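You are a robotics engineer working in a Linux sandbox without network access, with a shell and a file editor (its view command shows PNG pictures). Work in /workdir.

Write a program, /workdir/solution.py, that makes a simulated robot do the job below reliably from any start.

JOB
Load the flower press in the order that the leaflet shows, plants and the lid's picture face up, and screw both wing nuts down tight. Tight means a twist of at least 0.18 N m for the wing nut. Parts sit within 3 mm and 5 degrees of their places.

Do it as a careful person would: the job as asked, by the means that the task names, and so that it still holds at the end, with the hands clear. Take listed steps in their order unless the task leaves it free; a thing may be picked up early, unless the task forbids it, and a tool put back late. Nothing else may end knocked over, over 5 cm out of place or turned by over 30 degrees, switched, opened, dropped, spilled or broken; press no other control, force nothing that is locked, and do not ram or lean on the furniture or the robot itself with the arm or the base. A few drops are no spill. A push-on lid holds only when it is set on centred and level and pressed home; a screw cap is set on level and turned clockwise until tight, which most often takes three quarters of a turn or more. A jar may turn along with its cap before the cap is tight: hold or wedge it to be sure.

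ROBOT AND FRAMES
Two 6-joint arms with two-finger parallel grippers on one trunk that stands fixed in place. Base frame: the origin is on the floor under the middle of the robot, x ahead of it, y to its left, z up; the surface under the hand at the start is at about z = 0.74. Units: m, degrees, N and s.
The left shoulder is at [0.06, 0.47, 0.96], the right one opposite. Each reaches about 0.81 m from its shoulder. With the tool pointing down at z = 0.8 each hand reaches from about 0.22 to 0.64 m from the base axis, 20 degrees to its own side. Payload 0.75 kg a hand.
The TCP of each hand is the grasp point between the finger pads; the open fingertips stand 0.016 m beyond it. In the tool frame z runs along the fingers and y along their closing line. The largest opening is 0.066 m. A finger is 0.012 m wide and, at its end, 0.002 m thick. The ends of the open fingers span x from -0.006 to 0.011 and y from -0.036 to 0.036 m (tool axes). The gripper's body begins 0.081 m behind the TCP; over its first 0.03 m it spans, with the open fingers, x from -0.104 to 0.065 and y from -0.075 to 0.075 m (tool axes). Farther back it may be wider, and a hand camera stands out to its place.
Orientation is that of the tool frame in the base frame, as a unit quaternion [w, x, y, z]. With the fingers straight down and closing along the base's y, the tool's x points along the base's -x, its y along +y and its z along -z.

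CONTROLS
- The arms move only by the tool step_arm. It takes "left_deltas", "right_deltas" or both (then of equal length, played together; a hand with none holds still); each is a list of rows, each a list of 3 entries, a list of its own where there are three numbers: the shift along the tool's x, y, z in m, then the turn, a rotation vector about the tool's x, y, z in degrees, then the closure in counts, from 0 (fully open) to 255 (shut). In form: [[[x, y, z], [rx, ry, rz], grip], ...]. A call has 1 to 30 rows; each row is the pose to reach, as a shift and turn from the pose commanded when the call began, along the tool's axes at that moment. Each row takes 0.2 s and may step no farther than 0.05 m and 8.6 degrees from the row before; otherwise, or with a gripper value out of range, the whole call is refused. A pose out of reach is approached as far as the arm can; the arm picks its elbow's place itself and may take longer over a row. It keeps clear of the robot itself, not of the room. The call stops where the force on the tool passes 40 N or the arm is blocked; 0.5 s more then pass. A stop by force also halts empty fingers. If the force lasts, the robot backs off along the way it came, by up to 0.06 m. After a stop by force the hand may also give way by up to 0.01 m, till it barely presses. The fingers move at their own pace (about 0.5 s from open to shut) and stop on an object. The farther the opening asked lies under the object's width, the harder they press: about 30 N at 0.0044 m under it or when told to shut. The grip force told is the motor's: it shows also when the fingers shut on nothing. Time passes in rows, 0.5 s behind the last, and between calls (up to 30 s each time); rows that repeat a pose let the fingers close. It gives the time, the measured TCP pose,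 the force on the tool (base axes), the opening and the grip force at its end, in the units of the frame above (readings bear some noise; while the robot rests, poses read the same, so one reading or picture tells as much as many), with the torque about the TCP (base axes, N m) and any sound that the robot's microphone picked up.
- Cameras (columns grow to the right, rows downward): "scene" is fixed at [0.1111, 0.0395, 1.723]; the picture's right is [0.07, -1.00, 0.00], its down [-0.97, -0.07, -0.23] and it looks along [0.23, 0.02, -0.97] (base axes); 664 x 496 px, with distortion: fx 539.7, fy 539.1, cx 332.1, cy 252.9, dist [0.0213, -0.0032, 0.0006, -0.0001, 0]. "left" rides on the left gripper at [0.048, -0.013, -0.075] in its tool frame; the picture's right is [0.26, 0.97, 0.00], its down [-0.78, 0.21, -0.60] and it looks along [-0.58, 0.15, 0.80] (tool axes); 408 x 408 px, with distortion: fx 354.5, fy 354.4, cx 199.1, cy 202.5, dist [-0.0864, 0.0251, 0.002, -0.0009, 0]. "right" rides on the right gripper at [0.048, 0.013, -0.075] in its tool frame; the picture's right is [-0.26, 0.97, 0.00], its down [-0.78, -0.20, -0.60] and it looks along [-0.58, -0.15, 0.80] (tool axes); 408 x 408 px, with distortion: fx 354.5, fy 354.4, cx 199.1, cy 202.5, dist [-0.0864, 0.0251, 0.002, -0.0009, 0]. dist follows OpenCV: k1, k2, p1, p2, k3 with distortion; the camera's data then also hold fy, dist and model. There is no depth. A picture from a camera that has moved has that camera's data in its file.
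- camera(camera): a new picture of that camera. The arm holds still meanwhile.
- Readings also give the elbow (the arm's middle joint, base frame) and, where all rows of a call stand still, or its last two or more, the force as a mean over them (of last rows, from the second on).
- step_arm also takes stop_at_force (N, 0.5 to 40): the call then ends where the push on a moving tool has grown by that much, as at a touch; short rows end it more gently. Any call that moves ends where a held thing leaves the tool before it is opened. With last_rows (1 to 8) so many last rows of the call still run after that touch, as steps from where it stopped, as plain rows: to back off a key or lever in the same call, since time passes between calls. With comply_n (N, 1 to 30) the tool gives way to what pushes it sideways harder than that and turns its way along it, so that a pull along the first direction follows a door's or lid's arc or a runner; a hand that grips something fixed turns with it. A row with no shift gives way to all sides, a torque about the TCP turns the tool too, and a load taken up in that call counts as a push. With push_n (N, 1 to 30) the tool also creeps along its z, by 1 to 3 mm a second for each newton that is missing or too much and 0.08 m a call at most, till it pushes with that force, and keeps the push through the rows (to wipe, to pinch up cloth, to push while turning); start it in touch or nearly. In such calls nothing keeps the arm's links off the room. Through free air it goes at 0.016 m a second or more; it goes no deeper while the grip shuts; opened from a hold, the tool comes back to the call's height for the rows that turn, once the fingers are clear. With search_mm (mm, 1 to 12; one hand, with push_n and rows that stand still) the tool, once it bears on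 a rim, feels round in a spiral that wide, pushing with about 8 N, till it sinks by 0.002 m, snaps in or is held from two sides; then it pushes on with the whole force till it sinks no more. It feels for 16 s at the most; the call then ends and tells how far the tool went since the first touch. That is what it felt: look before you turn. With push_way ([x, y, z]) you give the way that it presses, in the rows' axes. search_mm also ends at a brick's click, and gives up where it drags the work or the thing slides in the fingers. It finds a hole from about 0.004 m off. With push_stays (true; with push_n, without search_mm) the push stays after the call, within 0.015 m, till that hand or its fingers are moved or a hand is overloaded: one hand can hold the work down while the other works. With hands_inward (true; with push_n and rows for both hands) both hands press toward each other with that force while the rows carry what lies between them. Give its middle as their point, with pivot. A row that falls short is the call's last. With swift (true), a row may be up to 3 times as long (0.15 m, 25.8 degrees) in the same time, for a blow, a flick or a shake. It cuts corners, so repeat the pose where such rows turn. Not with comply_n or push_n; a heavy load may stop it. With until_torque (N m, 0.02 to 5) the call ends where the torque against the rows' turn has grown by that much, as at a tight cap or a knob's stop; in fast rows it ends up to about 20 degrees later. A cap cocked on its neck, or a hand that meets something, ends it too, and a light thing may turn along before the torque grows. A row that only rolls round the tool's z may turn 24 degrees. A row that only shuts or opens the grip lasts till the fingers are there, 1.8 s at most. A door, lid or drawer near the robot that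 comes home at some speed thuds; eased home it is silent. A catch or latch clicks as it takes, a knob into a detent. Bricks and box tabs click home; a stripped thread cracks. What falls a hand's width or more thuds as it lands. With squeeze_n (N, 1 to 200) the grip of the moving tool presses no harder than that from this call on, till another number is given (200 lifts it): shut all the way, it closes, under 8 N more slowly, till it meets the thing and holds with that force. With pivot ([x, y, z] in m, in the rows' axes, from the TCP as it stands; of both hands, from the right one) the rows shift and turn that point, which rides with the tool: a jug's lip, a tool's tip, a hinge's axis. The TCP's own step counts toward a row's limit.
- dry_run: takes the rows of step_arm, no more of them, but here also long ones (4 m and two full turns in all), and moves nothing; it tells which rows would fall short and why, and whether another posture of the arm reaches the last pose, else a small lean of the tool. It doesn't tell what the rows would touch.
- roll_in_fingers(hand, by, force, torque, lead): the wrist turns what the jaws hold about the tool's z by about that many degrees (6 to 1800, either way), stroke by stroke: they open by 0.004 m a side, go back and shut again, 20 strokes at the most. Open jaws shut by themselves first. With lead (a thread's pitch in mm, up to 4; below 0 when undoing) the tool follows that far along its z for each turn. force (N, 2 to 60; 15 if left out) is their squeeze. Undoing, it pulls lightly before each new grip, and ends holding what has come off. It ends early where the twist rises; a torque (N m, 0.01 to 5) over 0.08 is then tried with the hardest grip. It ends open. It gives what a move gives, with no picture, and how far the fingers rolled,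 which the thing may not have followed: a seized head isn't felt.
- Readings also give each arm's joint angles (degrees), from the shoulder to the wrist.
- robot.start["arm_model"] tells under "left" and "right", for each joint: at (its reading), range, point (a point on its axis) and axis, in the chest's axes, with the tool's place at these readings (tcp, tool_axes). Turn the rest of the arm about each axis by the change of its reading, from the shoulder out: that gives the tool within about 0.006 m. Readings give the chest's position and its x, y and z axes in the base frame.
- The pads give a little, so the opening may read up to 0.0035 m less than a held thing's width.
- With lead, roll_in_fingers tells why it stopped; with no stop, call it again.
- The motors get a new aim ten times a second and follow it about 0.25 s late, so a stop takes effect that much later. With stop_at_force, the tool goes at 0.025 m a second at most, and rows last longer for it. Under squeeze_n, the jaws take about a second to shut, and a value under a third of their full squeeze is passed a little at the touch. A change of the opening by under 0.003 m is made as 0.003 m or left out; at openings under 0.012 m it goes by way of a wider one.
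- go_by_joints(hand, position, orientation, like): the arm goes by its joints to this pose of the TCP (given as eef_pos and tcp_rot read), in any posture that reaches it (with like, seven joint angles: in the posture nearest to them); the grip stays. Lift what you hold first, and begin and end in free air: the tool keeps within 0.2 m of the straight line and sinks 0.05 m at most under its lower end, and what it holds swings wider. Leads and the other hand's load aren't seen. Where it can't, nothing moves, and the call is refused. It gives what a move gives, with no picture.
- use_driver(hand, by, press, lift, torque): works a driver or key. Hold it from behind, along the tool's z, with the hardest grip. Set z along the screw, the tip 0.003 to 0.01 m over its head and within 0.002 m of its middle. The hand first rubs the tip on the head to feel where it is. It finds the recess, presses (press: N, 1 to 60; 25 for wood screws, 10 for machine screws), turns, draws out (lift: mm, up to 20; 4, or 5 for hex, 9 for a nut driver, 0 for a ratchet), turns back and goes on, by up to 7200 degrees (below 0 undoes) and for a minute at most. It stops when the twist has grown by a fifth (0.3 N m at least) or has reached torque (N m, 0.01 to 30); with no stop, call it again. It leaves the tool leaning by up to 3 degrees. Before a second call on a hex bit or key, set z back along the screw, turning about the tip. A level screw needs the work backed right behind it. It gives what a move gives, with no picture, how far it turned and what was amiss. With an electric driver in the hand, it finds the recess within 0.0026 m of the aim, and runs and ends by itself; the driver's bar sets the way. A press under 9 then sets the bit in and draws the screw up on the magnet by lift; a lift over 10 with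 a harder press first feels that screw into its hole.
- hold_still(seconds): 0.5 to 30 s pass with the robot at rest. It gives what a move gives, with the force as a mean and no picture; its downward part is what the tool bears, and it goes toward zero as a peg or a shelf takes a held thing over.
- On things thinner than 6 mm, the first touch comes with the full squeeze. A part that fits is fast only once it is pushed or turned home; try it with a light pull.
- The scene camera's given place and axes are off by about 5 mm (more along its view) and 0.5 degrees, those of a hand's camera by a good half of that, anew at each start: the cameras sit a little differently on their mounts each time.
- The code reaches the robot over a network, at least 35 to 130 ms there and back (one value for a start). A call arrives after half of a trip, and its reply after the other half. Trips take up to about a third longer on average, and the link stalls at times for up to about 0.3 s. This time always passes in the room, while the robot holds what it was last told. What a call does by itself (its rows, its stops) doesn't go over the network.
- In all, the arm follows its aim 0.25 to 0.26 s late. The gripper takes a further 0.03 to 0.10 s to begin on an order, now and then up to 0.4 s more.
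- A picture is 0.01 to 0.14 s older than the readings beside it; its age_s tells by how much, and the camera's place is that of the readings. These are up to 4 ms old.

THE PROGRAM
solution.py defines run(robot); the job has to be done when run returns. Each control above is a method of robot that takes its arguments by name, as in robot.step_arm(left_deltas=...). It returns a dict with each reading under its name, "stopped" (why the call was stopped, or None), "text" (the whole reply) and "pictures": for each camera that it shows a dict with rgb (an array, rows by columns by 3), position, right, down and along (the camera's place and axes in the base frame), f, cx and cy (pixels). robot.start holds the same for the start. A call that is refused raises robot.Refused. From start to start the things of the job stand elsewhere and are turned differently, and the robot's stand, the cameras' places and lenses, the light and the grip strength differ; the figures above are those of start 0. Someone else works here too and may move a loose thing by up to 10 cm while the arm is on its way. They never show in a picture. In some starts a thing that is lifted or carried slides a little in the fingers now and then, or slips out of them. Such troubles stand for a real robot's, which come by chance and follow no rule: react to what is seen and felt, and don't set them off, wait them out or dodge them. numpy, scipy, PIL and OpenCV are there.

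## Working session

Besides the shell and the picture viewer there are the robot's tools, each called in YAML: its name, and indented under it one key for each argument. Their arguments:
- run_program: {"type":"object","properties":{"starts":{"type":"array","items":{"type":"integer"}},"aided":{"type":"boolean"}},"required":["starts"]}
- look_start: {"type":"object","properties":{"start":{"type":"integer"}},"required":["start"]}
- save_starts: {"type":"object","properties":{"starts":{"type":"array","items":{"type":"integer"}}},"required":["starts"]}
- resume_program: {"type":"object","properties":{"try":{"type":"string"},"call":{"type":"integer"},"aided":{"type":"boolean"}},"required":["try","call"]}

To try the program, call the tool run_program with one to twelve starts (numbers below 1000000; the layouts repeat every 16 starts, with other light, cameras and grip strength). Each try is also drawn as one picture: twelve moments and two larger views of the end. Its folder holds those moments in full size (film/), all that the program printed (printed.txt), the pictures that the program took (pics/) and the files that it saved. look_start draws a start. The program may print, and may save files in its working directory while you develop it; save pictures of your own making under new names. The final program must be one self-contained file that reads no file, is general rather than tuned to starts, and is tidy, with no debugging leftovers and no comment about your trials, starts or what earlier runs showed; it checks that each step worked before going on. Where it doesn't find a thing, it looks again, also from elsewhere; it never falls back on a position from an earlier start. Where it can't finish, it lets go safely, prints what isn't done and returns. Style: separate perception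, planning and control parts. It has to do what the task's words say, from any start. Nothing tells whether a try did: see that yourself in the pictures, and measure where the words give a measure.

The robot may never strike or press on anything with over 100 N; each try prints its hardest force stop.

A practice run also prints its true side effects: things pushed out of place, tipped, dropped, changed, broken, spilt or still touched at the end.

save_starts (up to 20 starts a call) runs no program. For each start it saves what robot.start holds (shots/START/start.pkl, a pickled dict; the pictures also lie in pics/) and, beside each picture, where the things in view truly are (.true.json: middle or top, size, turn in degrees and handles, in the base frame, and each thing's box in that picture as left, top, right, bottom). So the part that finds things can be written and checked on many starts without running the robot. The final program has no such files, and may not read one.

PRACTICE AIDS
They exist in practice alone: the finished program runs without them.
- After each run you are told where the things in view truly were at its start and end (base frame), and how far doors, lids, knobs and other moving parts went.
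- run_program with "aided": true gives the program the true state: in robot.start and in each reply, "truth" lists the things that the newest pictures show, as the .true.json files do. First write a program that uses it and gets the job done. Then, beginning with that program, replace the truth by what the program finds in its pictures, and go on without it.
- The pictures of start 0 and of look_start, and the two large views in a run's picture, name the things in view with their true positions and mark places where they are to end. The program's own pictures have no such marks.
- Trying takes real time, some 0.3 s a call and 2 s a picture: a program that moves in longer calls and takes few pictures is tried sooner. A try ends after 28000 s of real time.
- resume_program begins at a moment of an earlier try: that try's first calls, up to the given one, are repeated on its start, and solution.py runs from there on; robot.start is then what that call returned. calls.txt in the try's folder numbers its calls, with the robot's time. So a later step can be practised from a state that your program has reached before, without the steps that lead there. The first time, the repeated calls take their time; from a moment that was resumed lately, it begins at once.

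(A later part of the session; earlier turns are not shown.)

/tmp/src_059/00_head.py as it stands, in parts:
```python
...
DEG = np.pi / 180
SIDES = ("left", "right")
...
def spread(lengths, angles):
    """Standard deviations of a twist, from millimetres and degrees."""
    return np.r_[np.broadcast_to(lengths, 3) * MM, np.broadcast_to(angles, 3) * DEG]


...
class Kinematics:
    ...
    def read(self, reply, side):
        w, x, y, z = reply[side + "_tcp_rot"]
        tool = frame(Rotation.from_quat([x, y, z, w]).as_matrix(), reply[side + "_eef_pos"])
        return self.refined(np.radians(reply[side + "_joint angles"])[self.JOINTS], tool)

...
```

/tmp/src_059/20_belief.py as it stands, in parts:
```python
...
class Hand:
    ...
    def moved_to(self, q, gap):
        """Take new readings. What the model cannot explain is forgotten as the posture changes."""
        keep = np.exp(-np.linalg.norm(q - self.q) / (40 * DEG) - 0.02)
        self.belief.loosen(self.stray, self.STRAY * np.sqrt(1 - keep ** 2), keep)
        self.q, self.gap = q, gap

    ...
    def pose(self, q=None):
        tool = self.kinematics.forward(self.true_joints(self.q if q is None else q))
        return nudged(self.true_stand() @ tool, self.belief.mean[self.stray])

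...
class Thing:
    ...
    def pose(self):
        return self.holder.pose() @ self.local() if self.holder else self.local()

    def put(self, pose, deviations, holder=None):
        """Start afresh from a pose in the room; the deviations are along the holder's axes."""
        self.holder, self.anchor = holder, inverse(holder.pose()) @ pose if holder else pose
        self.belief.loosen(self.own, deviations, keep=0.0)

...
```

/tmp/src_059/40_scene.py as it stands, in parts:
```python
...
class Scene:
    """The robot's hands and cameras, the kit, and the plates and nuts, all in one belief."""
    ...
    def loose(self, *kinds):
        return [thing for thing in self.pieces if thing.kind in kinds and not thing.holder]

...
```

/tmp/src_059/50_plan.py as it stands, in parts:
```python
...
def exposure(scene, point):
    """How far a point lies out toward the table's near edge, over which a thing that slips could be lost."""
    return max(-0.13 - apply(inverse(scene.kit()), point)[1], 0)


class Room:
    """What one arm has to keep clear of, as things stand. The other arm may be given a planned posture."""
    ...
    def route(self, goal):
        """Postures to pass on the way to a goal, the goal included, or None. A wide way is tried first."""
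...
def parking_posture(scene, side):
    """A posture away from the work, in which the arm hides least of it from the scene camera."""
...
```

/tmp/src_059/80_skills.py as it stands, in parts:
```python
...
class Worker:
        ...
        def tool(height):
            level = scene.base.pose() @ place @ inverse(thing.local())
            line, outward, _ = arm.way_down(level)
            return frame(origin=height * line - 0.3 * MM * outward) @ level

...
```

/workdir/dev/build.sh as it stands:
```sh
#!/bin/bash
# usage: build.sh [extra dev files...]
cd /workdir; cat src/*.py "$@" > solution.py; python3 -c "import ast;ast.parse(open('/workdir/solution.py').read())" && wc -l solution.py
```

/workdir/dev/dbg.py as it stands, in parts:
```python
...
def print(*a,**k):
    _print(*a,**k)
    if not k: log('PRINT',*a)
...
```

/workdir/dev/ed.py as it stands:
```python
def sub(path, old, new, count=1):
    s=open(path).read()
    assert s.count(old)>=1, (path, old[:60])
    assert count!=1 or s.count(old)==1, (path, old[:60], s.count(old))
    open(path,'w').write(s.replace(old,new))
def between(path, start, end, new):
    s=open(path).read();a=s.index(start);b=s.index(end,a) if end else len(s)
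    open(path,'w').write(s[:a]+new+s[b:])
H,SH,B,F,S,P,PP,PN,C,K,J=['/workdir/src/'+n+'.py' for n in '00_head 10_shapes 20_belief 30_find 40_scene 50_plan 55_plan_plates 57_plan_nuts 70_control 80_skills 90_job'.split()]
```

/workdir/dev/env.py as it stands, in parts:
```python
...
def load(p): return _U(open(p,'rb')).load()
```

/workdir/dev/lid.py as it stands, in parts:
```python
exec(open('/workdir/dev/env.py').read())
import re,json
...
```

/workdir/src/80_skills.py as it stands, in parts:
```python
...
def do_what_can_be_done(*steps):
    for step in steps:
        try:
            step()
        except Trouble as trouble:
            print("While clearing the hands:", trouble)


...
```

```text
  File "solution.py", line 1137, in kit
    return self.board.pose() @ inverse(BOARD_PLACE)
           ^^^^^^^^^^^^^^^
AttributeError: 'NoneType' object has no attribute 'pose'

start 203: the program crashed; ended at 39 s after 29 calls; force stops 0; side effects: none; picture: runs/059_start203/film.png
truly, at the start (base frame, m): flower press base middle [0.505, 0.055, 0.769], turned -90.0 degrees; corrugated card middle [0.33, 0.17, 0.757], turned -89.0 degrees; pansy blotter middle [0.33, -0.06, 0.756], turned -91.0 degrees; corrugated card middle [0.418, 0.17, 0.757], turned -91.0 degrees; fern blotter middle [0.418, -0.06, 0.756], turned -89.0 degrees; corrugated card middle [0.59, 0.17, 0.757], turned -89.0 degrees; flower press lid middle [0.59, -0.06, 0.761], turned -91.0 degrees; wing nut middle [0.482, 0.272, 0.753], turned -45.0 degrees; wing nut middle [0.526, -0.159, 0.753], turned 53.0 degrees; flower press board middle [0.455, 0.055, 0.747], turned -90.0 degrees; flower press leaflet middle [0.74, 0.055, 0.873], turned -90.0 degrees
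truly, at the end (base frame, m): flower press base middle [0.505, 0.055, 0.769], turned -90.0 degrees; corrugated card middle [0.33, 0.17, 0.757], turned -89.0 degrees; pansy blotter middle [0.33, -0.06, 0.756], turned -91.0 degrees; corrugated card middle [0.418, 0.17, 0.757], turned -91.0 degrees; fern blotter middle [0.418, -0.06, 0.756], turned -89.0 degrees; corrugated card middle [0.59, 0.17, 0.757], turned -89.0 degrees; flower press lid middle [0.59, -0.06, 0.761], turned -91.0 degrees; wing nut middle [0.482, 0.272, 0.753], turned -45.0 degrees; wing nut middle [0.526, -0.159, 0.753], turned 53.0 degrees; flower press board middle [0.455, 0.055, 0.747], turned -90.0 degrees
Trying again, as 'NoneType' object has no attribute 'pose'
Trying again, as 'NoneType' object has no attribute 'pose'
Trying again, as 'NoneType' object has no attribute 'pose'
While clearing the hands: the left arm cannot reach
While clearing the hands: the right arm fell short of a pose
Trying again, as 'NoneType' object has no attribute 'pose'
While clearing the hands: the left arm cannot reach
While clearing the hands: the right arm cannot reach
Trying again, as 'NoneType' object has no attribute 'pose'
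While clearing the hands: the left arm cannot reach
While clearing the hands: the right arm cannot reach
Trying again, as 'NoneType' object has no attribute 'pose'
While clearing the hands: the left arm cannot reach
While clearing the hands: the right arm cannot reach
Traceback (most recent call last):
  File "solution.py", line 2827, in run
    do_what_can_be_done(*[functools.partial(job.park, side) for side in SIDES])
    ~~~~~~~~~~~~~~~~~~~^^^^^^^^^^^^^^^^^^^^^^^^^^^^^^^^^^^^^^^^^^^^^^^^^^^^^^^^
  File "solution.py", line 2264, in do_what_can_be_done
    step()
    ~~~~^^
  File "solution.py", line 2283, in park
    self.arms[side].travel(goal)
    ~~~~~~~~~~~~~~~~~~~~~~^^^^^^
  File "solution.py", line 2090, in travel
    way = Room(self.rig.scene, self.side).route(goal)
  File "solution.py", line 1557, in route
    return self.drawn_in(start, goal, margin)
           ~~~~~~~~~~~~~^^^^^^^^^^^^^^^^^^^^^
  File "solution.py", line 1543, in drawn_in
    swing = np.dot([exposure(self.scene, tool[:3, 3]) for tool in tools], (-0.5, 1, -0.5))
                    ~~~~~~~~^^^^^^^^^^^^^^^^^^^^^^^^^
  File "solution.py", line 1470, in exposure
    return max(-0.13 - apply(inverse(scene.kit()), point)[1], 0)
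                                     ~~~~~~~~~^^
  File "solution.py", line 1137, in kit
    return self.board.pose() @ inverse(BOARD_PLACE)
           ^^^^^^^^^^^^^^^
AttributeError: 'NoneType' object has no attribute 'pose'

start 204: the program crashed; ended at 46 s after 31 calls; force stops 0; side effects: none; picture: runs/059_start204/film.png
truly, at the start (base frame, m): flower press base middle [0.5, 0.074, 0.769], turned -90.0 degrees; corrugated card middle [0.325, 0.189, 0.757], turned -89.0 degrees; pansy blotter middle [0.325, -0.041, 0.756], turned -91.0 degrees; corrugated card middle [0.413, 0.189, 0.757], turned -91.0 degrees; fern blotter middle [0.413, -0.041, 0.756], turned -89.0 degrees; corrugated card middle [0.585, 0.19, 0.757], turned -88.0 degrees; flower press lid middle [0.404, -0.075, 0.763], turned 1.0 degrees; wing nut middle [0.528, 0.207, 0.753], turned -89.0 degrees; wing nut middle [0.529, -0.127, 0.753], turned 102.0 degrees; flower press board middle [0.45, 0.074, 0.747], turned -90.0 degrees
truly, at the end (base frame, m): flower press base middle [0.5, 0.074, 0.769], turned -90.0 degrees; corrugated card middle [0.325, 0.189, 0.757], turned -89.0 degrees; pansy blotter middle [0.325, -0.041, 0.756], turned -91.0 degrees; corrugated card middle [0.413, 0.189, 0.757], turned -91.0 degrees; fern blotter middle [0.413, -0.041, 0.756], turned -89.0 degrees; corrugated card middle [0.585, 0.19, 0.757], turned -88.0 degrees; flower press lid middle [0.404, -0.075, 0.763], turned 1.0 degrees; wing nut middle [0.528, 0.207, 0.753], turned -89.0 degrees; wing nut middle [0.529, -0.127, 0.753], turned 102.0 degrees
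Trying again, as 'NoneType' object has no attribute 'pose'
Trying again, as 'NoneType' object has no attribute 'pose'
Trying again, as 'NoneType' object has no attribute 'pose'
While clearing the hands: the left arm fell short of a pose
Trying again, as 'NoneType' object has no attribute 'pose'
While clearing the hands: the left arm cannot reach
Trying again, as 'NoneType' object has no attribute 'pose'
While clearing the hands: the left arm cannot reach
While clearing the hands: the right arm cannot reach
Trying again, as 'NoneType' object has no attribute 'pose'
While clearing the hands: the left arm cannot reach
While clearing the hands: the right arm cannot reach
Traceback (most recent call last):
  File "solution.py", line 2827, in run
    do_what_can_be_done(*[functools.partial(job.park, side) for side in SIDES])
    ~~~~~~~~~~~~~~~~~~~^^^^^^^^^^^^^^^^^^^^^^^^^^^^^^^^^^^^^^^^^^^^^^^^^^^^^^^^
  File "solution.py", line 2264, in do_what_can_be_done
    step()
    ~~~~^^
  File "solution.py", line 2283, in park
    self.arms[side].travel(goal)
    ~~~~~~~~~~~~~~~~~~~~~~^^^^^^
  File "solution.py", line 2090, in travel
    way = Room(self.rig.scene, self.side).route(goal)
  File "solution.py", line 1557, in route
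    return self.drawn_in(start, goal, margin)
           ~~~~~~~~~~~~~^^^^^^^^^^^^^^^^^^^^^
  File "solution.py", line 1543, in drawn_in
    swing = np.dot([exposure(self.scene, tool[:3, 3]) for tool in tools], (-0.5, 1, -0.5))
                    ~~~~~~~~^^^^^^^^^^^^^^^^^^^^^^^^^
  File "solution.py", line 1470, in exposure
    return max(-0.13 - apply(inverse(scene.kit()), point)[1], 0)
                                     ~~~~~~~~~^^
  File "solution.py", line 1137, in kit
    return self.board.pose() @ inverse(BOARD_PLACE)
           ^^^^^^^^^^^^^^^
AttributeError: 'NoneType' object has no attribute 'pose'

start 205: the program crashed; ended at 37 s after 28 calls; force stops 0; side effects: none; picture: runs/059_start205/film.png
truly, at the start (base frame, m): flower press base middle [0.505, 0.055, 0.769], turned -90.0 degrees; corrugated card middle [0.33, 0.17, 0.757], turned -89.0 degrees; pansy blotter middle [0.33, -0.062, 0.767], turned -91.0 degrees; corrugated card middle [0.418, 0.17, 0.757], turned -92.0 degrees; fern blotter middle [0.418, -0.06, 0.767], turned -89.0 degrees; corrugated card middle [0.59, 0.17, 0.757], turned -89.0 degrees; flower press lid middle [0.373, -0.149, 0.758], turned -168.0 degrees; wing nut middle [0.451, 0.318, 0.747], turned 171.0 degrees; wing nut middle [0.557, -0.21, 0.747], turned -164.0 degrees; flower press board middle [0.455, 0.055, 0.747], turned -90.0 degrees
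truly, at the end (base frame, m): flower press base middle [0.505, 0.055, 0.769], turned -90.0 degrees; corrugated card middle [0.33, 0.17, 0.757], turned -89.0 degrees; pansy blotter middle [0.33, -0.062, 0.767], turned -91.0 degrees; corrugated card middle [0.418, 0.17, 0.757], turned -92.0 degrees; fern blotter middle [0.418, -0.06, 0.767], turned -89.0 degrees; corrugated card middle [0.59, 0.17, 0.757], turned -89.0 degrees; flower press lid middle [0.373, -0.149, 0.758], turned -168.0 degrees; wing nut middle [0.451, 0.318, 0.747], turned 171.0 degrees; wing nut middle [0.557, -0.21, 0.747], turned -164.0 degrees; flower press board middle [0.455, 0.055, 0.747], turned -90.0 degrees
Trying again, as 'NoneType' object has no attribute 'pose'
Trying again, as 'NoneType' object has no attribute 'pose'
Trying again, as 'NoneType' object has no attribute 'pose'
While clearing the hands: the left arm cannot reach
While clearing the hands: the right arm cannot reach
Trying again, as 'NoneType' object has no attribute 'pose'
While clearing the hands: the left arm cannot reach
While clearing the hands: the right arm cannot reach
Trying again, as 'NoneType' object has no attribute 'pose'
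While clearing the hands: the left arm cannot reach
While clearing the hands: the right arm cannot reach
Trying again, as 'NoneType' object has no attribute 'pose'
While clearing the hands: the left arm cannot reach
While clearing the hands: the right arm cannot reach
Traceback (most recent call last):
  File "solution.py", line 2827, in run
    do_what_can_be_done(*[functools.partial(job.park, side) for side in SIDES])
    ~~~~~~~~~~~~~~~~~~~^^^^^^^^^^^^^^^^^^^^^^^^^^^^^^^^^^^^^^^^^^^^^^^^^^^^^^^^
  File "solution.py", line 2264, in do_what_can_be_done
    step()
    ~~~~^^
  File "solution.py", line 2283, in park
    self.arms[side].travel(goal)
    ~~~~~~~~~~~~~~~~~~~~~~^^^^^^
  File "solution.py", line 2090, in travel
    way = Room(self.rig.scene, self.side).route(goal)
  File "solution.py", line 1557, in route
    return self.drawn_in(start, goal, margin)
           ~~~~~~~~~~~~~^^^^^^^^^^^^^^^^^^^^^
  File "solution.py", line 1543, in drawn_in
    swing = np.dot([exposure(self.scene, tool[:3, 3]) for tool in tools], (-0.5, 1, -0.5))
                    ~~~~~~~~^^^^^^^^^^^^^^^^^^^^^^^^^
  File "solution.py", line 1470, in exposure
    return max(-0.13 - apply(inverse(scene.kit()), point)[1], 0)
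                                     ~~~~~~~~~^^
  File "solution.py", line 1137, in kit
    return self.board.pose() @ inverse(BOARD_PLACE)
           ^^^^^^^^^^^^^^^
AttributeError: 'NoneType' object has no attribute 'pose'

start 206: the program crashed; ended at 46 s after 31 calls; force stops 0; side effects: none; picture: runs/059_start206/film.png
truly, at the start (base frame, m): flower press base middle [0.455, 0.205, 0.769], turned -90.0 degrees; corrugated card middle [0.28, 0.32, 0.757], turned -89.0 degrees; pansy blotter middle [0.28, 0.09, 0.756], turned -91.0 degrees; corrugated card middle [0.368, 0.32, 0.757], turned -91.0 degrees; fern blotter middle [0.368, 0.09, 0.756], turned -89.0 degrees; corrugated card middle [0.54, 0.32, 0.757], turned -89.0 degrees; flower press lid middle [0.451, -0.005, 0.752], turned 65.0 degrees; wing nut middle [0.461, 0.443, 0.752], turned 122.0 degrees; wing nut middle [0.344, -0.022, 0.753], turned -168.0 degrees; flower press board middle [0.405, 0.205, 0.747], turned -90.0 degrees; flower press leaflet middle [0.69, 0.205, 0.873], turned -90.0 degrees
truly, at the end (base frame, m): flower press base middle [0.455, 0.205, 0.769], turned -90.0 degrees; corrugated card middle [0.28, 0.32, 0.757], turned -89.0 degrees; pansy blotter middle [0.28, 0.09, 0.756], turned -91.0 degrees; corrugated card middle [0.368, 0.32, 0.757], turned -91.0 degrees; fern blotter middle [0.368, 0.09, 0.756], turned -89.0 degrees; corrugated card middle [0.54, 0.32, 0.757], turned -89.0 degrees; flower press lid middle [0.451, -0.005, 0.752], turned 65.0 degrees; wing nut middle [0.461, 0.443, 0.752], turned 122.0 degrees; wing nut middle [0.344, -0.022, 0.753], turned -168.0 degrees
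Trying again, as 'NoneType' object has no attribute 'pose'
Trying again, as 'NoneType' object has no attribute 'pose'
Trying again, as 'NoneType' object has no attribute 'pose'
Trying again, as 'NoneType' object has no attribute 'pose'
While clearing the hands: the right arm cannot reach
Trying again, as 'NoneType' object has no attribute 'pose'
While clearing the hands: the left arm cannot reach
While clearing the hands: the right arm cannot reach
Trying again, as 'NoneType' object has no attribute 'pose'
While clearing the hands: the left arm cannot reach
While clearing the hands: the right arm cannot reach
Traceback (most recent call last):
  File "solution.py", line 2827, in run
    do_what_can_be_done(*[functools.partial(job.park, side) for side in SIDES])
    ~~~~~~~~~~~~~~~~~~~^^^^^^^^^^^^^^^^^^^^^^^^^^^^^^^^^^^^^^^^^^^^^^^^^^^^^^^^
  File "solution.py", line 2264, in do_what_can_be_done
    step()
    ~~~~^^
  File "solution.py", line 2283, in park
    self.arms[side].travel(goal)
    ~~~~~~~~~~~~~~~~~~~~~~^^^^^^
  File "solution.py", line 2090, in travel
    way = Room(self.rig.scene, self.side).route(goal)
  File "solution.py", line 1557, in route
    return self.drawn_in(start, goal, margin)
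           ~~~~~~~~~~~~~^^^^^^^^^^^^^^^^^^^^^
  File "solution.py", line 1543, in drawn_in
    swing = np.dot([exposure(self.scene, tool[:3, 3]) for tool in tools], (-0.5, 1, -0.5))
                    ~~~~~~~~^^^^^^^^^^^^^^^^^^^^^^^^^
  File "solution.py", line 1470, in exposure
    return max(-0.13 - apply(inverse(scene.kit()), point)[1], 0)
                                     ~~~~~~~~~^^
  File "solution.py", line 1137, in kit
    return self.board.pose() @ inverse(BOARD_PLACE)
           ^^^^^^^^^^^^^^^
AttributeError: 'NoneType' object has no attribute 'pose'

start 207: the program crashed; ended at 43 s after 30 calls; force stops 0; side effects: none; picture: runs/059_start207/film.png
truly, at the start (base frame, m): flower press base middle [0.555, 0.205, 0.769], turned -90.0 degrees; corrugated card middle [0.38, 0.32, 0.757], turned -89.0 degrees; pansy blotter middle [0.38, 0.09, 0.756], turned -91.0 degrees; corrugated card middle [0.468, 0.32, 0.757], turned -91.0 degrees; fern blotter middle [0.468, 0.09, 0.756], turned -89.0 degrees; corrugated card middle [0.64, 0.32, 0.757], turned -88.0 degrees; flower press lid middle [0.418, 0.103, 0.763], turned 179.0 degrees; wing nut middle [0.483, 0.45, 0.747], turned -69.0 degrees; wing nut middle [0.58, -0.034, 0.748], turned -161.0 degrees; flower press board middle [0.505, 0.205, 0.747], turned -90.0 degrees; flower press leaflet middle [0.79, 0.205, 0.873], turned -90.0 degrees
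truly, at the end (base frame, m): flower press base middle [0.555, 0.205, 0.769], turned -90.0 degrees; corrugated card middle [0.38, 0.32, 0.757], turned -89.0 degrees; pansy blotter middle [0.38, 0.09, 0.756], turned -91.0 degrees; corrugated card middle [0.468, 0.32, 0.757], turned -91.0 degrees; fern blotter middle [0.468, 0.09, 0.756], turned -89.0 degrees; corrugated card middle [0.64, 0.32, 0.757], turned -88.0 degrees; flower press lid middle [0.418, 0.103, 0.763], turned 179.0 degrees; wing nut middle [0.483, 0.45, 0.747], turned -69.0 degrees; wing nut middle [0.58, -0.034, 0.748], turned -161.0 degrees; flower press board middle [0.505, 0.205, 0.747], turned -90.0 degrees
Trying again, as 'NoneType' object has no attribute 'pose'
Trying again, as 'NoneType' object has no attribute 'pose'
Trying again, as 'NoneType' object has no attribute 'pose'
Trying again, as 'NoneType' object has no attribute 'pose'
While clearing the hands: the left arm cannot reach
While clearing the hands: the right arm cannot reach
Trying again, as 'NoneType' object has no attribute 'pose'
While clearing the hands: the left arm cannot reach
While clearing the hands: the right arm cannot reach
Trying again, as 'NoneType' object has no attribute 'pose'
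While clearing the hands: the left arm cannot reach
While clearing the hands: the right arm cannot reach
Traceback (most recent call last):
  File "solution.py", line 2827, in run
    do_what_can_be_done(*[functools.partial(job.park, side) for side in SIDES])
    ~~~~~~~~~~~~~~~~~~~^^^^^^^^^^^^^^^^^^^^^^^^^^^^^^^^^^^^^^^^^^^^^^^^^^^^^^^^
  File "solution.py", line 2264, in do_what_can_be_done
    step()
    ~~~~^^
  File "solution.py", line 2283, in park
    self.arms[side].travel(goal)
    ~~~~~~~~~~~~~~~~~~~~~~^^^^^^
  File "solution.py", line 2090, in travel
    way = Room(self.rig.scene, self.side).route(goal)
  File "solution.py", line 1557, in route
    return self.drawn_in(start, goal, margin)
           ~~~~~~~~~~~~~^^^^^^^^^^^^^^^^^^^^^
  File "solution.py", line 1543, in drawn_in
    swing = np.dot([exposure(self.scene, tool[:3, 3]) for tool in tools], (-0.5, 1, -0.5))
                    ~~~~~~~~^^^^^^^^^^^^^^^^^^^^^^^^^
  File "solution.py", line 1470, in exposure
    return max(-0.13 - apply(inverse(scene.kit()), point)[1], 0)
                                     ~~~~~~~~~^^
  File "solution.py", line 1137, in kit
    return self.board.pose() @ inverse(BOARD_PLACE)
           ^^^^^^^^^^^^^^^
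AttributeError: 'NoneType' object has no attribute 'pose'
```

```bash
cd /workdir && export OMP_NUM_THREADS=1 && cat > /tmp/e.py <<'E'
exec(open('/workdir/dev/ed.py').read())
sub(P,'''        swing = np.dot([exposure(self.scene, tool[:3, 3]) for tool in tools], (-0.5, 1, -0.5))
        if self.load and swing > 0.012:
''','''        swing = np.dot([exposure(self.scene, tool[:3, 3]) for tool in tools], (-0.5, 1, -0.5)) if self.load else 0
        if swing > 0.012:
''')
sub(K,'''        except Trouble as trouble:
            print("While clearing the hands:", trouble)''','''        except Exception as trouble:  # the other steps are still worth doing
            print("While clearing the hands:", trouble)''')
E
python3 /tmp/e.py && awk 'length>120' src/*.py; diff -r /tmp/src_058 src; ls shots | head -3
cat > /tmp/f.py <<'E'
exec(open('/workdir/dev/env.py').read())
for p in sorted(glob.glob('/workdir/shots/*/start.pkl'))[:4]:
    scene=Scene(pickle.load(open(p,'rb')))
    for side in SIDES:
        way=Room(scene,side).route(parking_posture(scene,side)); print(p[-14:],side,scene.board,len(way)); scene.hands[side].moved_to(way[-1],0.066)
# with a real load
scene=load('/workdir/runs/058_start187/s0403.pkl')[0]
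h=scene.hands['left']; nut=min(scene.loose('nut'),key=lambda n:n.pose()[0,3])
h.moved_to(np.array([48.1,32.8,117.5,99.5,22.6,50.4])*DEG,0.039); nut.put(nut.pose(),spread(1,1),h)
h.moved_to(np.array([48.3,25.3,118.4,82.4,22.9,69.])*DEG,0.039)
goal=np.array([51.1,13.4,126.2,-2.4,33.6,107.5])*DEG
room=Room(scene,'left'); print(len(room.load),np.degrees(room.route(goal)).round())
E
python3 /tmp/f.py
```

```text
diff -r /tmp/src_058/50_plan.py src/50_plan.py
81a82,91
>     def drawn_in(self, start, end, margin):
>         """The stops on a straight way: its end and, if a load would swing out toward the table's edge, one before."""
>         tools = [self.hand.pose(q) for q in (start, (start + end) / 2, end)]
>         swing = np.dot([exposure(self.scene, tool[:3, 3]) for tool in tools], (-0.5, 1, -0.5)) if self.load else 0
>         if swing > 0.012:
>             q = self.hand.posture(frame(origin=(swing + 0.01) * self.scene.kit()[:3, 1] + 0.015 * UP) @ tools[1])
>             if q is not None and min(self.straight(start, q), self.straight(q, end)) > margin:
>                 return [q, end]
>         return [end]
> 
89c99
<                 return [goal]
---
>                 return self.drawn_in(start, goal, margin)
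92c102
<                 return way[1:]
---
>                 return [stop for a, b in zip(way, way[1:]) for stop in self.drawn_in(a, b, margin)]
diff -r /tmp/src_058/57_plan_nuts.py src/57_plan_nuts.py
118c118
<             goals.append((6 * abs(hand.distance(spot) - 0.48) + 1 - toward, pose))
---
>             goals.append((6 * abs(hand.distance(spot) - 0.48) + 1 - toward + 8 * exposure(room.scene, spot), pose))
diff -r /tmp/src_058/80_skills.py src/80_skills.py
21c21
<         except Trouble as trouble:
---
>         except Exception as trouble:  # the other steps are still worth doing
0
1
10
ts/0/start.pkl left None 1
ts/0/start.pkl right None 1
ts/1/start.pkl left None 1
ts/1/start.pkl right None 1
s/10/start.pkl left None 1
s/10/start.pkl right None 1
s/11/start.pkl left None 1
s/11/start.pkl right None 1
3 [[ 45.  20. 116.  36.  34.  89.]
 [ 51.  13. 126.  -2.  34. 108.]]
```

```bash
cd /workdir && dev/build.sh && python3 -m py_compile solution.py && md5sum solution.py && cp solution.py /tmp/solution_060.py && rm -rf /tmp/src_059 && cp -r src /tmp/src_060 && grep -n -i -E "truth|pickle|open\(|imwrite|debug|TODO|start [0-9]|trial" solution.py
```

```text
2829 solution.py
cb4fbf04396c536278c981eb0a247aa5  solution.py
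```

run_program:
  starts: [208,209,210,211,212,213,214,215,216,217,218,219]

```text
start 208: the program ran to its end; ended at 2496 s after 1175 calls; force stops 0; side effects: none; picture: runs/060_start208/film.png
truly, at the start (base frame, m): flower press base middle [0.455, 0.105, 0.769], turned -90.0 degrees; corrugated card middle [0.28, 0.22, 0.757], turned -89.0 degrees; pansy blotter middle [0.28, -0.01, 0.756], turned -91.0 degrees; corrugated card middle [0.368, 0.22, 0.757], turned -91.0 degrees; fern blotter middle [0.368, -0.01, 0.756], turned -89.0 degrees; corrugated card middle [0.54, 0.22, 0.757], turned -88.0 degrees; flower press lid middle [0.332, 0.013, 0.763], turned 58.0 degrees; wing nut middle [0.458, 0.309, 0.753], turned -91.0 degrees; wing nut middle [0.544, -0.11, 0.753], turned 91.0 degrees; flower press board middle [0.405, 0.105, 0.747], turned -90.0 degrees
truly, at the end (base frame, m): flower press base middle [0.455, 0.106, 0.769], turned -90.0 degrees; corrugated card middle [0.456, 0.106, 0.772], turned -91.0 degrees; pansy blotter middle [0.456, 0.106, 0.763], turned -91.0 degrees; corrugated card middle [0.456, 0.106, 0.76], turned -91.0 degrees; fern blotter middle [0.456, 0.106, 0.769], turned -91.0 degrees; corrugated card middle [0.456, 0.106, 0.766], turned -91.0 degrees; flower press lid middle [0.455, 0.106, 0.78], turned 89.0 degrees; wing nut middle [0.455, 0.03, 0.796], turned -152.0 degrees; wing nut middle [0.456, 0.182, 0.796], turned 43.0 degrees
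Trying again, as the card is not where it was
Trying again, as the left arm was stopped in row 20 (left hand): the held thing left the tool; the commanded pose is now the measured one
The press is loaded and both wing nuts are tight.

start 209: the program ran to its end; ended at 2157 s after 1070 calls; force stops 0; side effects: none; picture: runs/060_start209/film.png
truly, at the start (base frame, m): flower press base middle [0.505, 0.155, 0.769], turned -90.0 degrees; corrugated card middle [0.33, 0.27, 0.757], turned -89.0 degrees; pansy blotter middle [0.33, 0.04, 0.756], turned -91.0 degrees; corrugated card middle [0.418, 0.27, 0.757], turned -91.0 degrees; fern blotter middle [0.418, 0.04, 0.756], turned -89.0 degrees; corrugated card middle [0.59, 0.27, 0.757], turned -89.0 degrees; flower press lid middle [0.59, 0.04, 0.761], turned -91.0 degrees; wing nut middle [0.429, 0.397, 0.747], turned -40.0 degrees; wing nut middle [0.495, 0.001, 0.753], turned -77.0 degrees; flower press board middle [0.455, 0.155, 0.747], turned -90.0 degrees; flower press leaflet middle [0.74, 0.155, 0.873], turned -90.0 degrees
truly, at the end (base frame, m): flower press base middle [0.505, 0.156, 0.769], turned -90.0 degrees; corrugated card middle [0.504, 0.155, 0.766], turned -90.0 degrees; pansy blotter middle [0.504, 0.156, 0.763], turned -90.0 degrees; corrugated card middle [0.504, 0.156, 0.76], turned -90.0 degrees; fern blotter middle [0.504, 0.156, 0.769], turned -90.0 degrees; corrugated card middle [0.504, 0.156, 0.772], turned -90.0 degrees; flower press lid middle [0.504, 0.156, 0.78], turned -90.0 degrees; wing nut middle [0.505, 0.232, 0.796], turned -129.0 degrees; wing nut middle [0.505, 0.08, 0.796], turned -144.0 degrees
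The press is loaded and both wing nuts are tight.

start 210: the program ran to its end; ended at 1663 s after 715 calls; force stops 0; side effects: none; picture: runs/060_start210/film.png
truly, at the start (base frame, m): flower press base middle [0.505, 0.055, 0.769], turned -90.0 degrees; corrugated card middle [0.33, 0.17, 0.757], turned -89.0 degrees; pansy blotter middle [0.33, -0.06, 0.756], turned -91.0 degrees; corrugated card middle [0.418, 0.17, 0.757], turned -91.0 degrees; fern blotter middle [0.418, -0.06, 0.756], turned -89.0 degrees; corrugated card middle [0.59, 0.17, 0.757], turned -89.0 degrees; flower press lid middle [0.59, -0.06, 0.761], turned -91.0 degrees; wing nut middle [0.421, 0.308, 0.747], turned 55.0 degrees; wing nut middle [0.478, -0.185, 0.747], turned -142.0 degrees; flower press board middle [0.455, 0.055, 0.747], turned -90.0 degrees; flower press leaflet middle [0.74, 0.055, 0.873], turned -90.0 degrees
truly, at the end (base frame, m): flower press base middle [0.51, 0.05, 0.769], turned -90.0 degrees; corrugated card middle [0.51, 0.049, 0.766], turned -90.0 degrees; corrugated card middle [0.511, 0.049, 0.76], turned -90.0 degrees; fern blotter middle [0.51, 0.049, 0.769], turned -90.0 degrees; corrugated card middle [0.511, 0.048, 0.771], turned -90.0 degrees; flower press lid middle [0.51, 0.049, 0.779], turned -90.0 degrees; wing nut middle [0.418, 0.257, 0.756], turned -1.0 degrees; wing nut middle [0.496, -0.11, 0.753], turned 25.0 degrees
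Trying again, as the left hand does not hold what it should
Trying again, as a wing nut has turned in the fingers
Trying again, as a wing nut has turned in the fingers
Trying again, as a wing nut has turned in the fingers
While clearing the hands: the right arm was stopped in row 6 (right hand): the held thing left the tool; the commanded pose is now the measured one
Trying again, as the right arm was stopped in row 24 (right hand): the held thing left the tool; the commanded pose is now the measured one
Trying again, as the right arm was stopped in row 4 (right hand): the held thing left the tool; the commanded pose is now the measured one
Not done: tighten the left wing nut; tighten the right wing nut; put the press back in its place; check that the wing nuts hold.

start 211: the program ran to its end; ended at 2626 s after 1224 calls; force stops 0; side effects: none; picture: runs/060_start211/film.png
truly, at the start (base frame, m): flower press base middle [0.455, 0.105, 0.769], turned -90.0 degrees; corrugated card middle [0.28, 0.22, 0.757], turned -89.0 degrees; pansy blotter middle [0.28, -0.01, 0.756], turned -91.0 degrees; corrugated card middle [0.368, 0.22, 0.757], turned -91.0 degrees; fern blotter middle [0.368, -0.01, 0.756], turned -89.0 degrees; corrugated card middle [0.54, 0.22, 0.757], turned -89.0 degrees; flower press lid middle [0.54, -0.01, 0.761], turned -91.0 degrees; wing nut middle [0.36, 0.347, 0.747], turned 72.0 degrees; wing nut middle [0.452, -0.123, 0.753], turned 6.0 degrees; flower press board middle [0.405, 0.105, 0.747], turned -90.0 degrees; flower press leaflet middle [0.69, 0.105, 0.873], turned -90.0 degrees
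truly, at the end (base frame, m): flower press base middle [0.454, 0.107, 0.769], turned -90.0 degrees; corrugated card middle [0.453, 0.107, 0.772], turned -90.0 degrees; pansy blotter middle [0.453, 0.108, 0.763], turned -90.0 degrees; corrugated card middle [0.453, 0.107, 0.76], turned -90.0 degrees; fern blotter middle [0.453, 0.108, 0.769], turned -90.0 degrees; corrugated card middle [0.453, 0.107, 0.766], turned -90.0 degrees; flower press lid middle [0.453, 0.107, 0.78], turned -90.0 degrees; wing nut middle [0.455, 0.183, 0.796], turned -131.0 degrees; wing nut middle [0.454, 0.031, 0.796], turned -147.0 degrees
Trying again, as a wing nut has turned in the fingers
The press is loaded and both wing nuts are tight.

start 212: the program ran to its end; ended at 3094 s after 1427 calls; force stops 0; side effects: none; picture: runs/060_start212/film.png
truly, at the start (base frame, m): flower press base middle [0.555, 0.055, 0.769], turned -90.0 degrees; corrugated card middle [0.38, 0.17, 0.757], turned -89.0 degrees; pansy blotter middle [0.38, -0.06, 0.756], turned -91.0 degrees; corrugated card middle [0.468, 0.17, 0.757], turned -91.0 degrees; fern blotter middle [0.468, -0.06, 0.756], turned -89.0 degrees; corrugated card middle [0.64, 0.17, 0.757], turned -88.0 degrees; flower press lid middle [0.429, -0.068, 0.763], turned 93.0 degrees; wing nut middle [0.563, 0.256, 0.753], turned 86.0 degrees; wing nut middle [0.537, -0.142, 0.753], turned 125.0 degrees; flower press board middle [0.505, 0.055, 0.747], turned -90.0 degrees
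truly, at the end (base frame, m): flower press base middle [0.551, 0.059, 0.769], turned -91.0 degrees; corrugated card middle [0.552, 0.06, 0.766], turned -91.0 degrees; pansy blotter middle [0.552, 0.059, 0.763], turned -91.0 degrees; corrugated card middle [0.552, 0.059, 0.76], turned -91.0 degrees; fern blotter middle [0.552, 0.059, 0.769], turned -91.0 degrees; corrugated card middle [0.552, 0.058, 0.772], turned -91.0 degrees; flower press lid middle [0.551, 0.06, 0.78], turned 89.0 degrees; wing nut middle [0.553, 0.135, 0.796], turned -132.0 degrees; wing nut middle [0.55, -0.017, 0.796], turned -132.0 degrees
Trying again, as the left arm was stopped in row 7 (left hand): the held thing left the tool; the commanded pose is now the measured one
Trying again, as the left arm was stopped in row 7 (left hand): the held thing left the tool; the commanded pose is now the measured one
Trying again, as a wing nut has turned in the fingers
The press is loaded and both wing nuts are tight.

start 213: the program ran to its end; ended at 2265 s after 1055 calls; force stops 0; side effects: none; picture: runs/060_start213/film.png
truly, at the start (base frame, m): flower press base middle [0.455, 0.155, 0.769], turned -90.0 degrees; corrugated card middle [0.28, 0.27, 0.757], turned -89.0 degrees; pansy blotter middle [0.28, 0.04, 0.756], turned -91.0 degrees; corrugated card middle [0.368, 0.27, 0.757], turned -92.0 degrees; fern blotter middle [0.368, 0.039, 0.766], turned -89.0 degrees; corrugated card middle [0.54, 0.27, 0.757], turned -89.0 degrees; flower press lid middle [0.369, -0.03, 0.761], turned 93.0 degrees; wing nut middle [0.457, 0.373, 0.753], turned 48.0 degrees; wing nut middle [0.459, -0.091, 0.747], turned 128.0 degrees; flower press board middle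 [0.405, 0.155, 0.747], turned -90.0 degrees; flower press leaflet middle [0.69, 0.155, 0.873], turned -90.0 degrees
truly, at the end (base frame, m): flower press base middle [0.456, 0.157, 0.769], turned -90.0 degrees; corrugated card middle [0.455, 0.157, 0.772], turned -90.0 degrees; pansy blotter middle [0.455, 0.158, 0.763], turned -90.0 degrees; corrugated card middle [0.455, 0.158, 0.76], turned -90.0 degrees; fern blotter middle [0.455, 0.157, 0.769], turned -90.0 degrees; corrugated card middle [0.455, 0.157, 0.766], turned -90.0 degrees; flower press lid middle [0.455, 0.157, 0.78], turned 90.0 degrees; wing nut middle [0.455, 0.233, 0.796], turned -135.0 degrees; wing nut middle [0.456, 0.081, 0.796], turned -149.0 degrees; flower press board middle [0.405, 0.156, 0.747], turned -90.0 degrees
Trying again, as the nut is not where it was
The press is loaded and both wing nuts are tight.

start 214: the program ran to its end; ended at 2233 s after 1084 calls; force stops 0; side effects: none; picture: runs/060_start214/film.png
truly, at the start (base frame, m): flower press base middle [0.505, 0.205, 0.769], turned -90.0 degrees; corrugated card middle [0.33, 0.32, 0.757], turned -89.0 degrees; pansy blotter middle [0.33, 0.09, 0.756], turned -91.0 degrees; corrugated card middle [0.418, 0.32, 0.757], turned -91.0 degrees; fern blotter middle [0.418, 0.09, 0.756], turned -89.0 degrees; corrugated card middle [0.59, 0.32, 0.757], turned -89.0 degrees; flower press lid middle [0.59, 0.09, 0.761], turned -91.0 degrees; wing nut middle [0.514, 0.338, 0.753], turned -130.0 degrees; wing nut middle [0.446, -0.043, 0.747], turned 105.0 degrees; flower press board middle [0.455, 0.205, 0.747], turned -90.0 degrees; flower press leaflet middle [0.74, 0.205, 0.873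], turned -90.0 degrees
truly, at the end (base frame, m): flower press base middle [0.504, 0.206, 0.769], turned -90.0 degrees; corrugated card middle [0.504, 0.205, 0.766], turned -90.0 degrees; pansy blotter middle [0.504, 0.206, 0.763], turned -90.0 degrees; corrugated card middle [0.504, 0.206, 0.76], turned -90.0 degrees; fern blotter middle [0.504, 0.206, 0.769], turned -90.0 degrees; corrugated card middle [0.504, 0.205, 0.772], turned -90.0 degrees; flower press lid middle [0.503, 0.205, 0.78], turned -90.0 degrees; wing nut middle [0.503, 0.282, 0.796], turned -112.0 degrees; wing nut middle [0.504, 0.13, 0.796], turned -137.0 degrees; flower press board middle [0.455, 0.206, 0.747], turned -90.0 degrees
The press is loaded and both wing nuts are tight.

start 215: the program ran to its end; ended at 2446 s after 1127 calls; force stops 0; side effects: none; picture: runs/060_start215/film.png
truly, at the start (base frame, m): flower press base middle [0.505, 0.105, 0.769], turned -90.0 degrees; corrugated card middle [0.33, 0.22, 0.757], turned -89.0 degrees; pansy blotter middle [0.33, -0.01, 0.756], turned -91.0 degrees; corrugated card middle [0.418, 0.22, 0.757], turned -91.0 degrees; fern blotter middle [0.418, -0.01, 0.756], turned -89.0 degrees; corrugated card middle [0.59, 0.22, 0.757], turned -88.0 degrees; flower press lid middle [0.368, -0.004, 0.763], turned 123.0 degrees; wing nut middle [0.5, 0.261, 0.753], turned 49.0 degrees; wing nut middle [0.512, -0.145, 0.747], turned -98.0 degrees; flower press board middle [0.455, 0.105, 0.747], turned -90.0 degrees; flower press leaflet middle [0.74, 0.105, 0.873], turned -90.0 degrees
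truly, at the end (base frame, m): flower press base middle [0.505, 0.106, 0.769], turned -90.0 degrees; corrugated card middle [0.504, 0.105, 0.766], turned -90.0 degrees; pansy blotter middle [0.504, 0.105, 0.763], turned -90.0 degrees; corrugated card middle [0.504, 0.105, 0.76], turned -90.0 degrees; fern blotter middle [0.504, 0.105, 0.769], turned -90.0 degrees; corrugated card middle [0.504, 0.104, 0.772], turned -90.0 degrees; flower press lid middle [0.504, 0.105, 0.78], turned 90.0 degrees; wing nut middle [0.505, 0.182, 0.796], turned 51.0 degrees; wing nut middle [0.505, 0.03, 0.796], turned -140.0 degrees
Trying again, as the left arm was stopped in row 15 (left hand): the held thing left the tool; the commanded pose is now the measured one
Trying again, as the left arm was stopped in row 3 (left hand): the held thing left the tool; the commanded pose is now the measured one
The press is loaded and both wing nuts are tight.

start 216: the program ran to its end; ended at 1108 s after 415 calls; force stops 0; side effects: none; picture: runs/060_start216/film.png
truly, at the start (base frame, m): flower press base middle [0.501, 0.112, 0.769], turned -90.0 degrees; corrugated card middle [0.327, 0.229, 0.757], turned -89.0 degrees; pansy blotter middle [0.325, -0.002, 0.765], turned -91.0 degrees; corrugated card middle [0.415, 0.228, 0.757], turned -92.0 degrees; fern blotter middle [0.414, -0.003, 0.765], turned -89.0 degrees; corrugated card middle [0.587, 0.227, 0.757], turned -89.0 degrees; flower press lid middle [0.372, -0.108, 0.756], turned 29.0 degrees; wing nut middle [0.473, 0.252, 0.753], turned 78.0 degrees; wing nut middle [0.509, -0.127, 0.747], turned -146.0 degrees; flower press board middle [0.451, 0.113, 0.747], turned -90.0 degrees
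truly, at the end (base frame, m): flower press base middle [0.507, 0.108, 0.769], turned -90.0 degrees; corrugated card middle [0.508, 0.107, 0.766], turned -90.0 degrees; pansy blotter middle [0.508, 0.107, 0.763], turned -90.0 degrees; corrugated card middle [0.508, 0.107, 0.76], turned -90.0 degrees; fern blotter middle [0.455, 0.07, 0.758], turned -90.0 degrees; corrugated card middle [0.587, 0.227, 0.757], turned -89.0 degrees; flower press lid middle [0.325, -0.002, 0.761], turned 90.0 degrees; wing nut middle [0.473, 0.252, 0.753], turned 78.0 degrees; wing nut middle [0.509, -0.127, 0.747], turned -146.0 degrees
Trying again, as the left arm was stopped in row 11 (left hand): the held thing left the tool; the commanded pose is now the measured one
Trying again, as the fern is out of reach
Trying again, as the fern is out of reach
Trying again, as the right hand does not hold what it should
Trying again, as the fern is out of reach
Trying again, as the fern is out of reach
Not done: put on the fern; put on the card; put on the lid; tighten the left wing nut; tighten the right wing nut; put the press back in its place; check that the wing nuts hold.

start 217: the program ran to its end; ended at 2695 s after 1241 calls; force stops 0; side effects: none; picture: runs/060_start217/film.png
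truly, at the start (base frame, m): flower press base middle [0.505, 0.055, 0.769], turned -90.0 degrees; corrugated card middle [0.33, 0.17, 0.757], turned -89.0 degrees; pansy blotter middle [0.33, -0.06, 0.756], turned -91.0 degrees; corrugated card middle [0.418, 0.17, 0.757], turned -91.0 degrees; fern blotter middle [0.418, -0.06, 0.756], turned -89.0 degrees; corrugated card middle [0.59, 0.17, 0.757], turned -89.0 degrees; flower press lid middle [0.59, -0.06, 0.761], turned -91.0 degrees; wing nut middle [0.506, 0.301, 0.748], turned -156.0 degrees; wing nut middle [0.477, -0.198, 0.747], turned -70.0 degrees; flower press board middle [0.455, 0.055, 0.747], turned -90.0 degrees; flower press leaflet middle [0.74, 0.055, 0.873], turned -90.0 degrees
truly, at the end (base frame, m): flower press base middle [0.504, 0.057, 0.769], turned -90.0 degrees; corrugated card middle [0.503, 0.057, 0.766], turned -90.0 degrees; pansy blotter middle [0.503, 0.058, 0.763], turned -90.0 degrees; corrugated card middle [0.503, 0.058, 0.76], turned -90.0 degrees; fern blotter middle [0.503, 0.056, 0.769], turned -90.0 degrees; corrugated card middle [0.503, 0.057, 0.772], turned -90.0 degrees; flower press lid middle [0.502, 0.057, 0.78], turned -90.0 degrees; wing nut middle [0.503, 0.133, 0.796], turned -125.0 degrees; wing nut middle [0.504, -0.019, 0.796], turned -143.0 degrees
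Trying again, as the left arm was stopped in row 11 (left hand): the held thing left the tool; the commanded pose is now the measured one
Trying again, as the press is not to be seen
Trying again, as the press is not to be seen
Trying again, as the left hand does not hold what it should
The press is loaded and both wing nuts are tight.

start 218: the program ran to its end; ended at 1846 s after 928 calls; force stops 0; side effects: none; picture: runs/060_start218/film.png
truly, at the start (base frame, m): flower press base middle [0.455, 0.105, 0.769], turned -90.0 degrees; corrugated card middle [0.28, 0.22, 0.757], turned -89.0 degrees; pansy blotter middle [0.28, -0.01, 0.756], turned -91.0 degrees; corrugated card middle [0.368, 0.22, 0.757], turned -91.0 degrees; fern blotter middle [0.368, -0.01, 0.756], turned -89.0 degrees; corrugated card middle [0.54, 0.22, 0.757], turned -89.0 degrees; flower press lid middle [0.54, -0.01, 0.761], turned -91.0 degrees; wing nut middle [0.468, 0.3, 0.753], turned -134.0 degrees; wing nut middle [0.369, -0.138, 0.747], turned 134.0 degrees; flower press board middle [0.405, 0.105, 0.747], turned -90.0 degrees; flower press leaflet middle [0.69, 0.105, 0.873], turned -90.0 degrees
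truly, at the end (base frame, m): flower press base middle [0.455, 0.106, 0.769], turned -90.0 degrees; corrugated card middle [0.455, 0.107, 0.766], turned -89.0 degrees; pansy blotter middle [0.455, 0.107, 0.763], turned -89.0 degrees; corrugated card middle [0.455, 0.107, 0.76], turned -89.0 degrees; fern blotter middle [0.455, 0.106, 0.769], turned -89.0 degrees; corrugated card middle [0.455, 0.106, 0.772], turned -89.0 degrees; flower press lid middle [0.454, 0.106, 0.78], turned -90.0 degrees; wing nut middle [0.455, 0.182, 0.796], turned 49.0 degrees; wing nut middle [0.455, 0.03, 0.796], turned -152.0 degrees
The press is loaded and both wing nuts are tight.

start 219: the program ran to its end; ended at 2496 s after 1140 calls; force stops 0; side effects: none; picture: runs/060_start219/film.png
truly, at the start (base frame, m): flower press base middle [0.505, 0.055, 0.769], turned -90.0 degrees; corrugated card middle [0.33, 0.17, 0.757], turned -89.0 degrees; pansy blotter middle [0.33, -0.06, 0.756], turned -91.0 degrees; corrugated card middle [0.418, 0.17, 0.757], turned -91.0 degrees; fern blotter middle [0.418, -0.06, 0.756], turned -89.0 degrees; corrugated card middle [0.59, 0.17, 0.757], turned -89.0 degrees; flower press lid middle [0.59, -0.06, 0.761], turned -91.0 degrees; wing nut middle [0.482, 0.272, 0.753], turned -45.0 degrees; wing nut middle [0.526, -0.159, 0.753], turned 53.0 degrees; flower press board middle [0.455, 0.055, 0.747], turned -90.0 degrees; flower press leaflet middle [0.74, 0.055, 0.873], turned -90.0 degrees
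truly, at the end (base frame, m): flower press base middle [0.504, 0.061, 0.769], turned -89.0 degrees; corrugated card middle [0.504, 0.061, 0.766], turned -89.0 degrees; pansy blotter middle [0.504, 0.062, 0.763], turned -89.0 degrees; corrugated card middle [0.504, 0.062, 0.76], turned -89.0 degrees; fern blotter middle [0.504, 0.061, 0.769], turned -89.0 degrees; corrugated card middle [0.504, 0.06, 0.772], turned -89.0 degrees; flower press lid middle [0.503, 0.062, 0.78], turned -89.0 degrees; wing nut middle [0.503, 0.137, 0.796], turned -120.0 degrees; wing nut middle [0.505, -0.015, 0.796], turned -136.0 degrees
Trying again, as the right arm cannot reach
The press is loaded and both wing nuts are tight.
```

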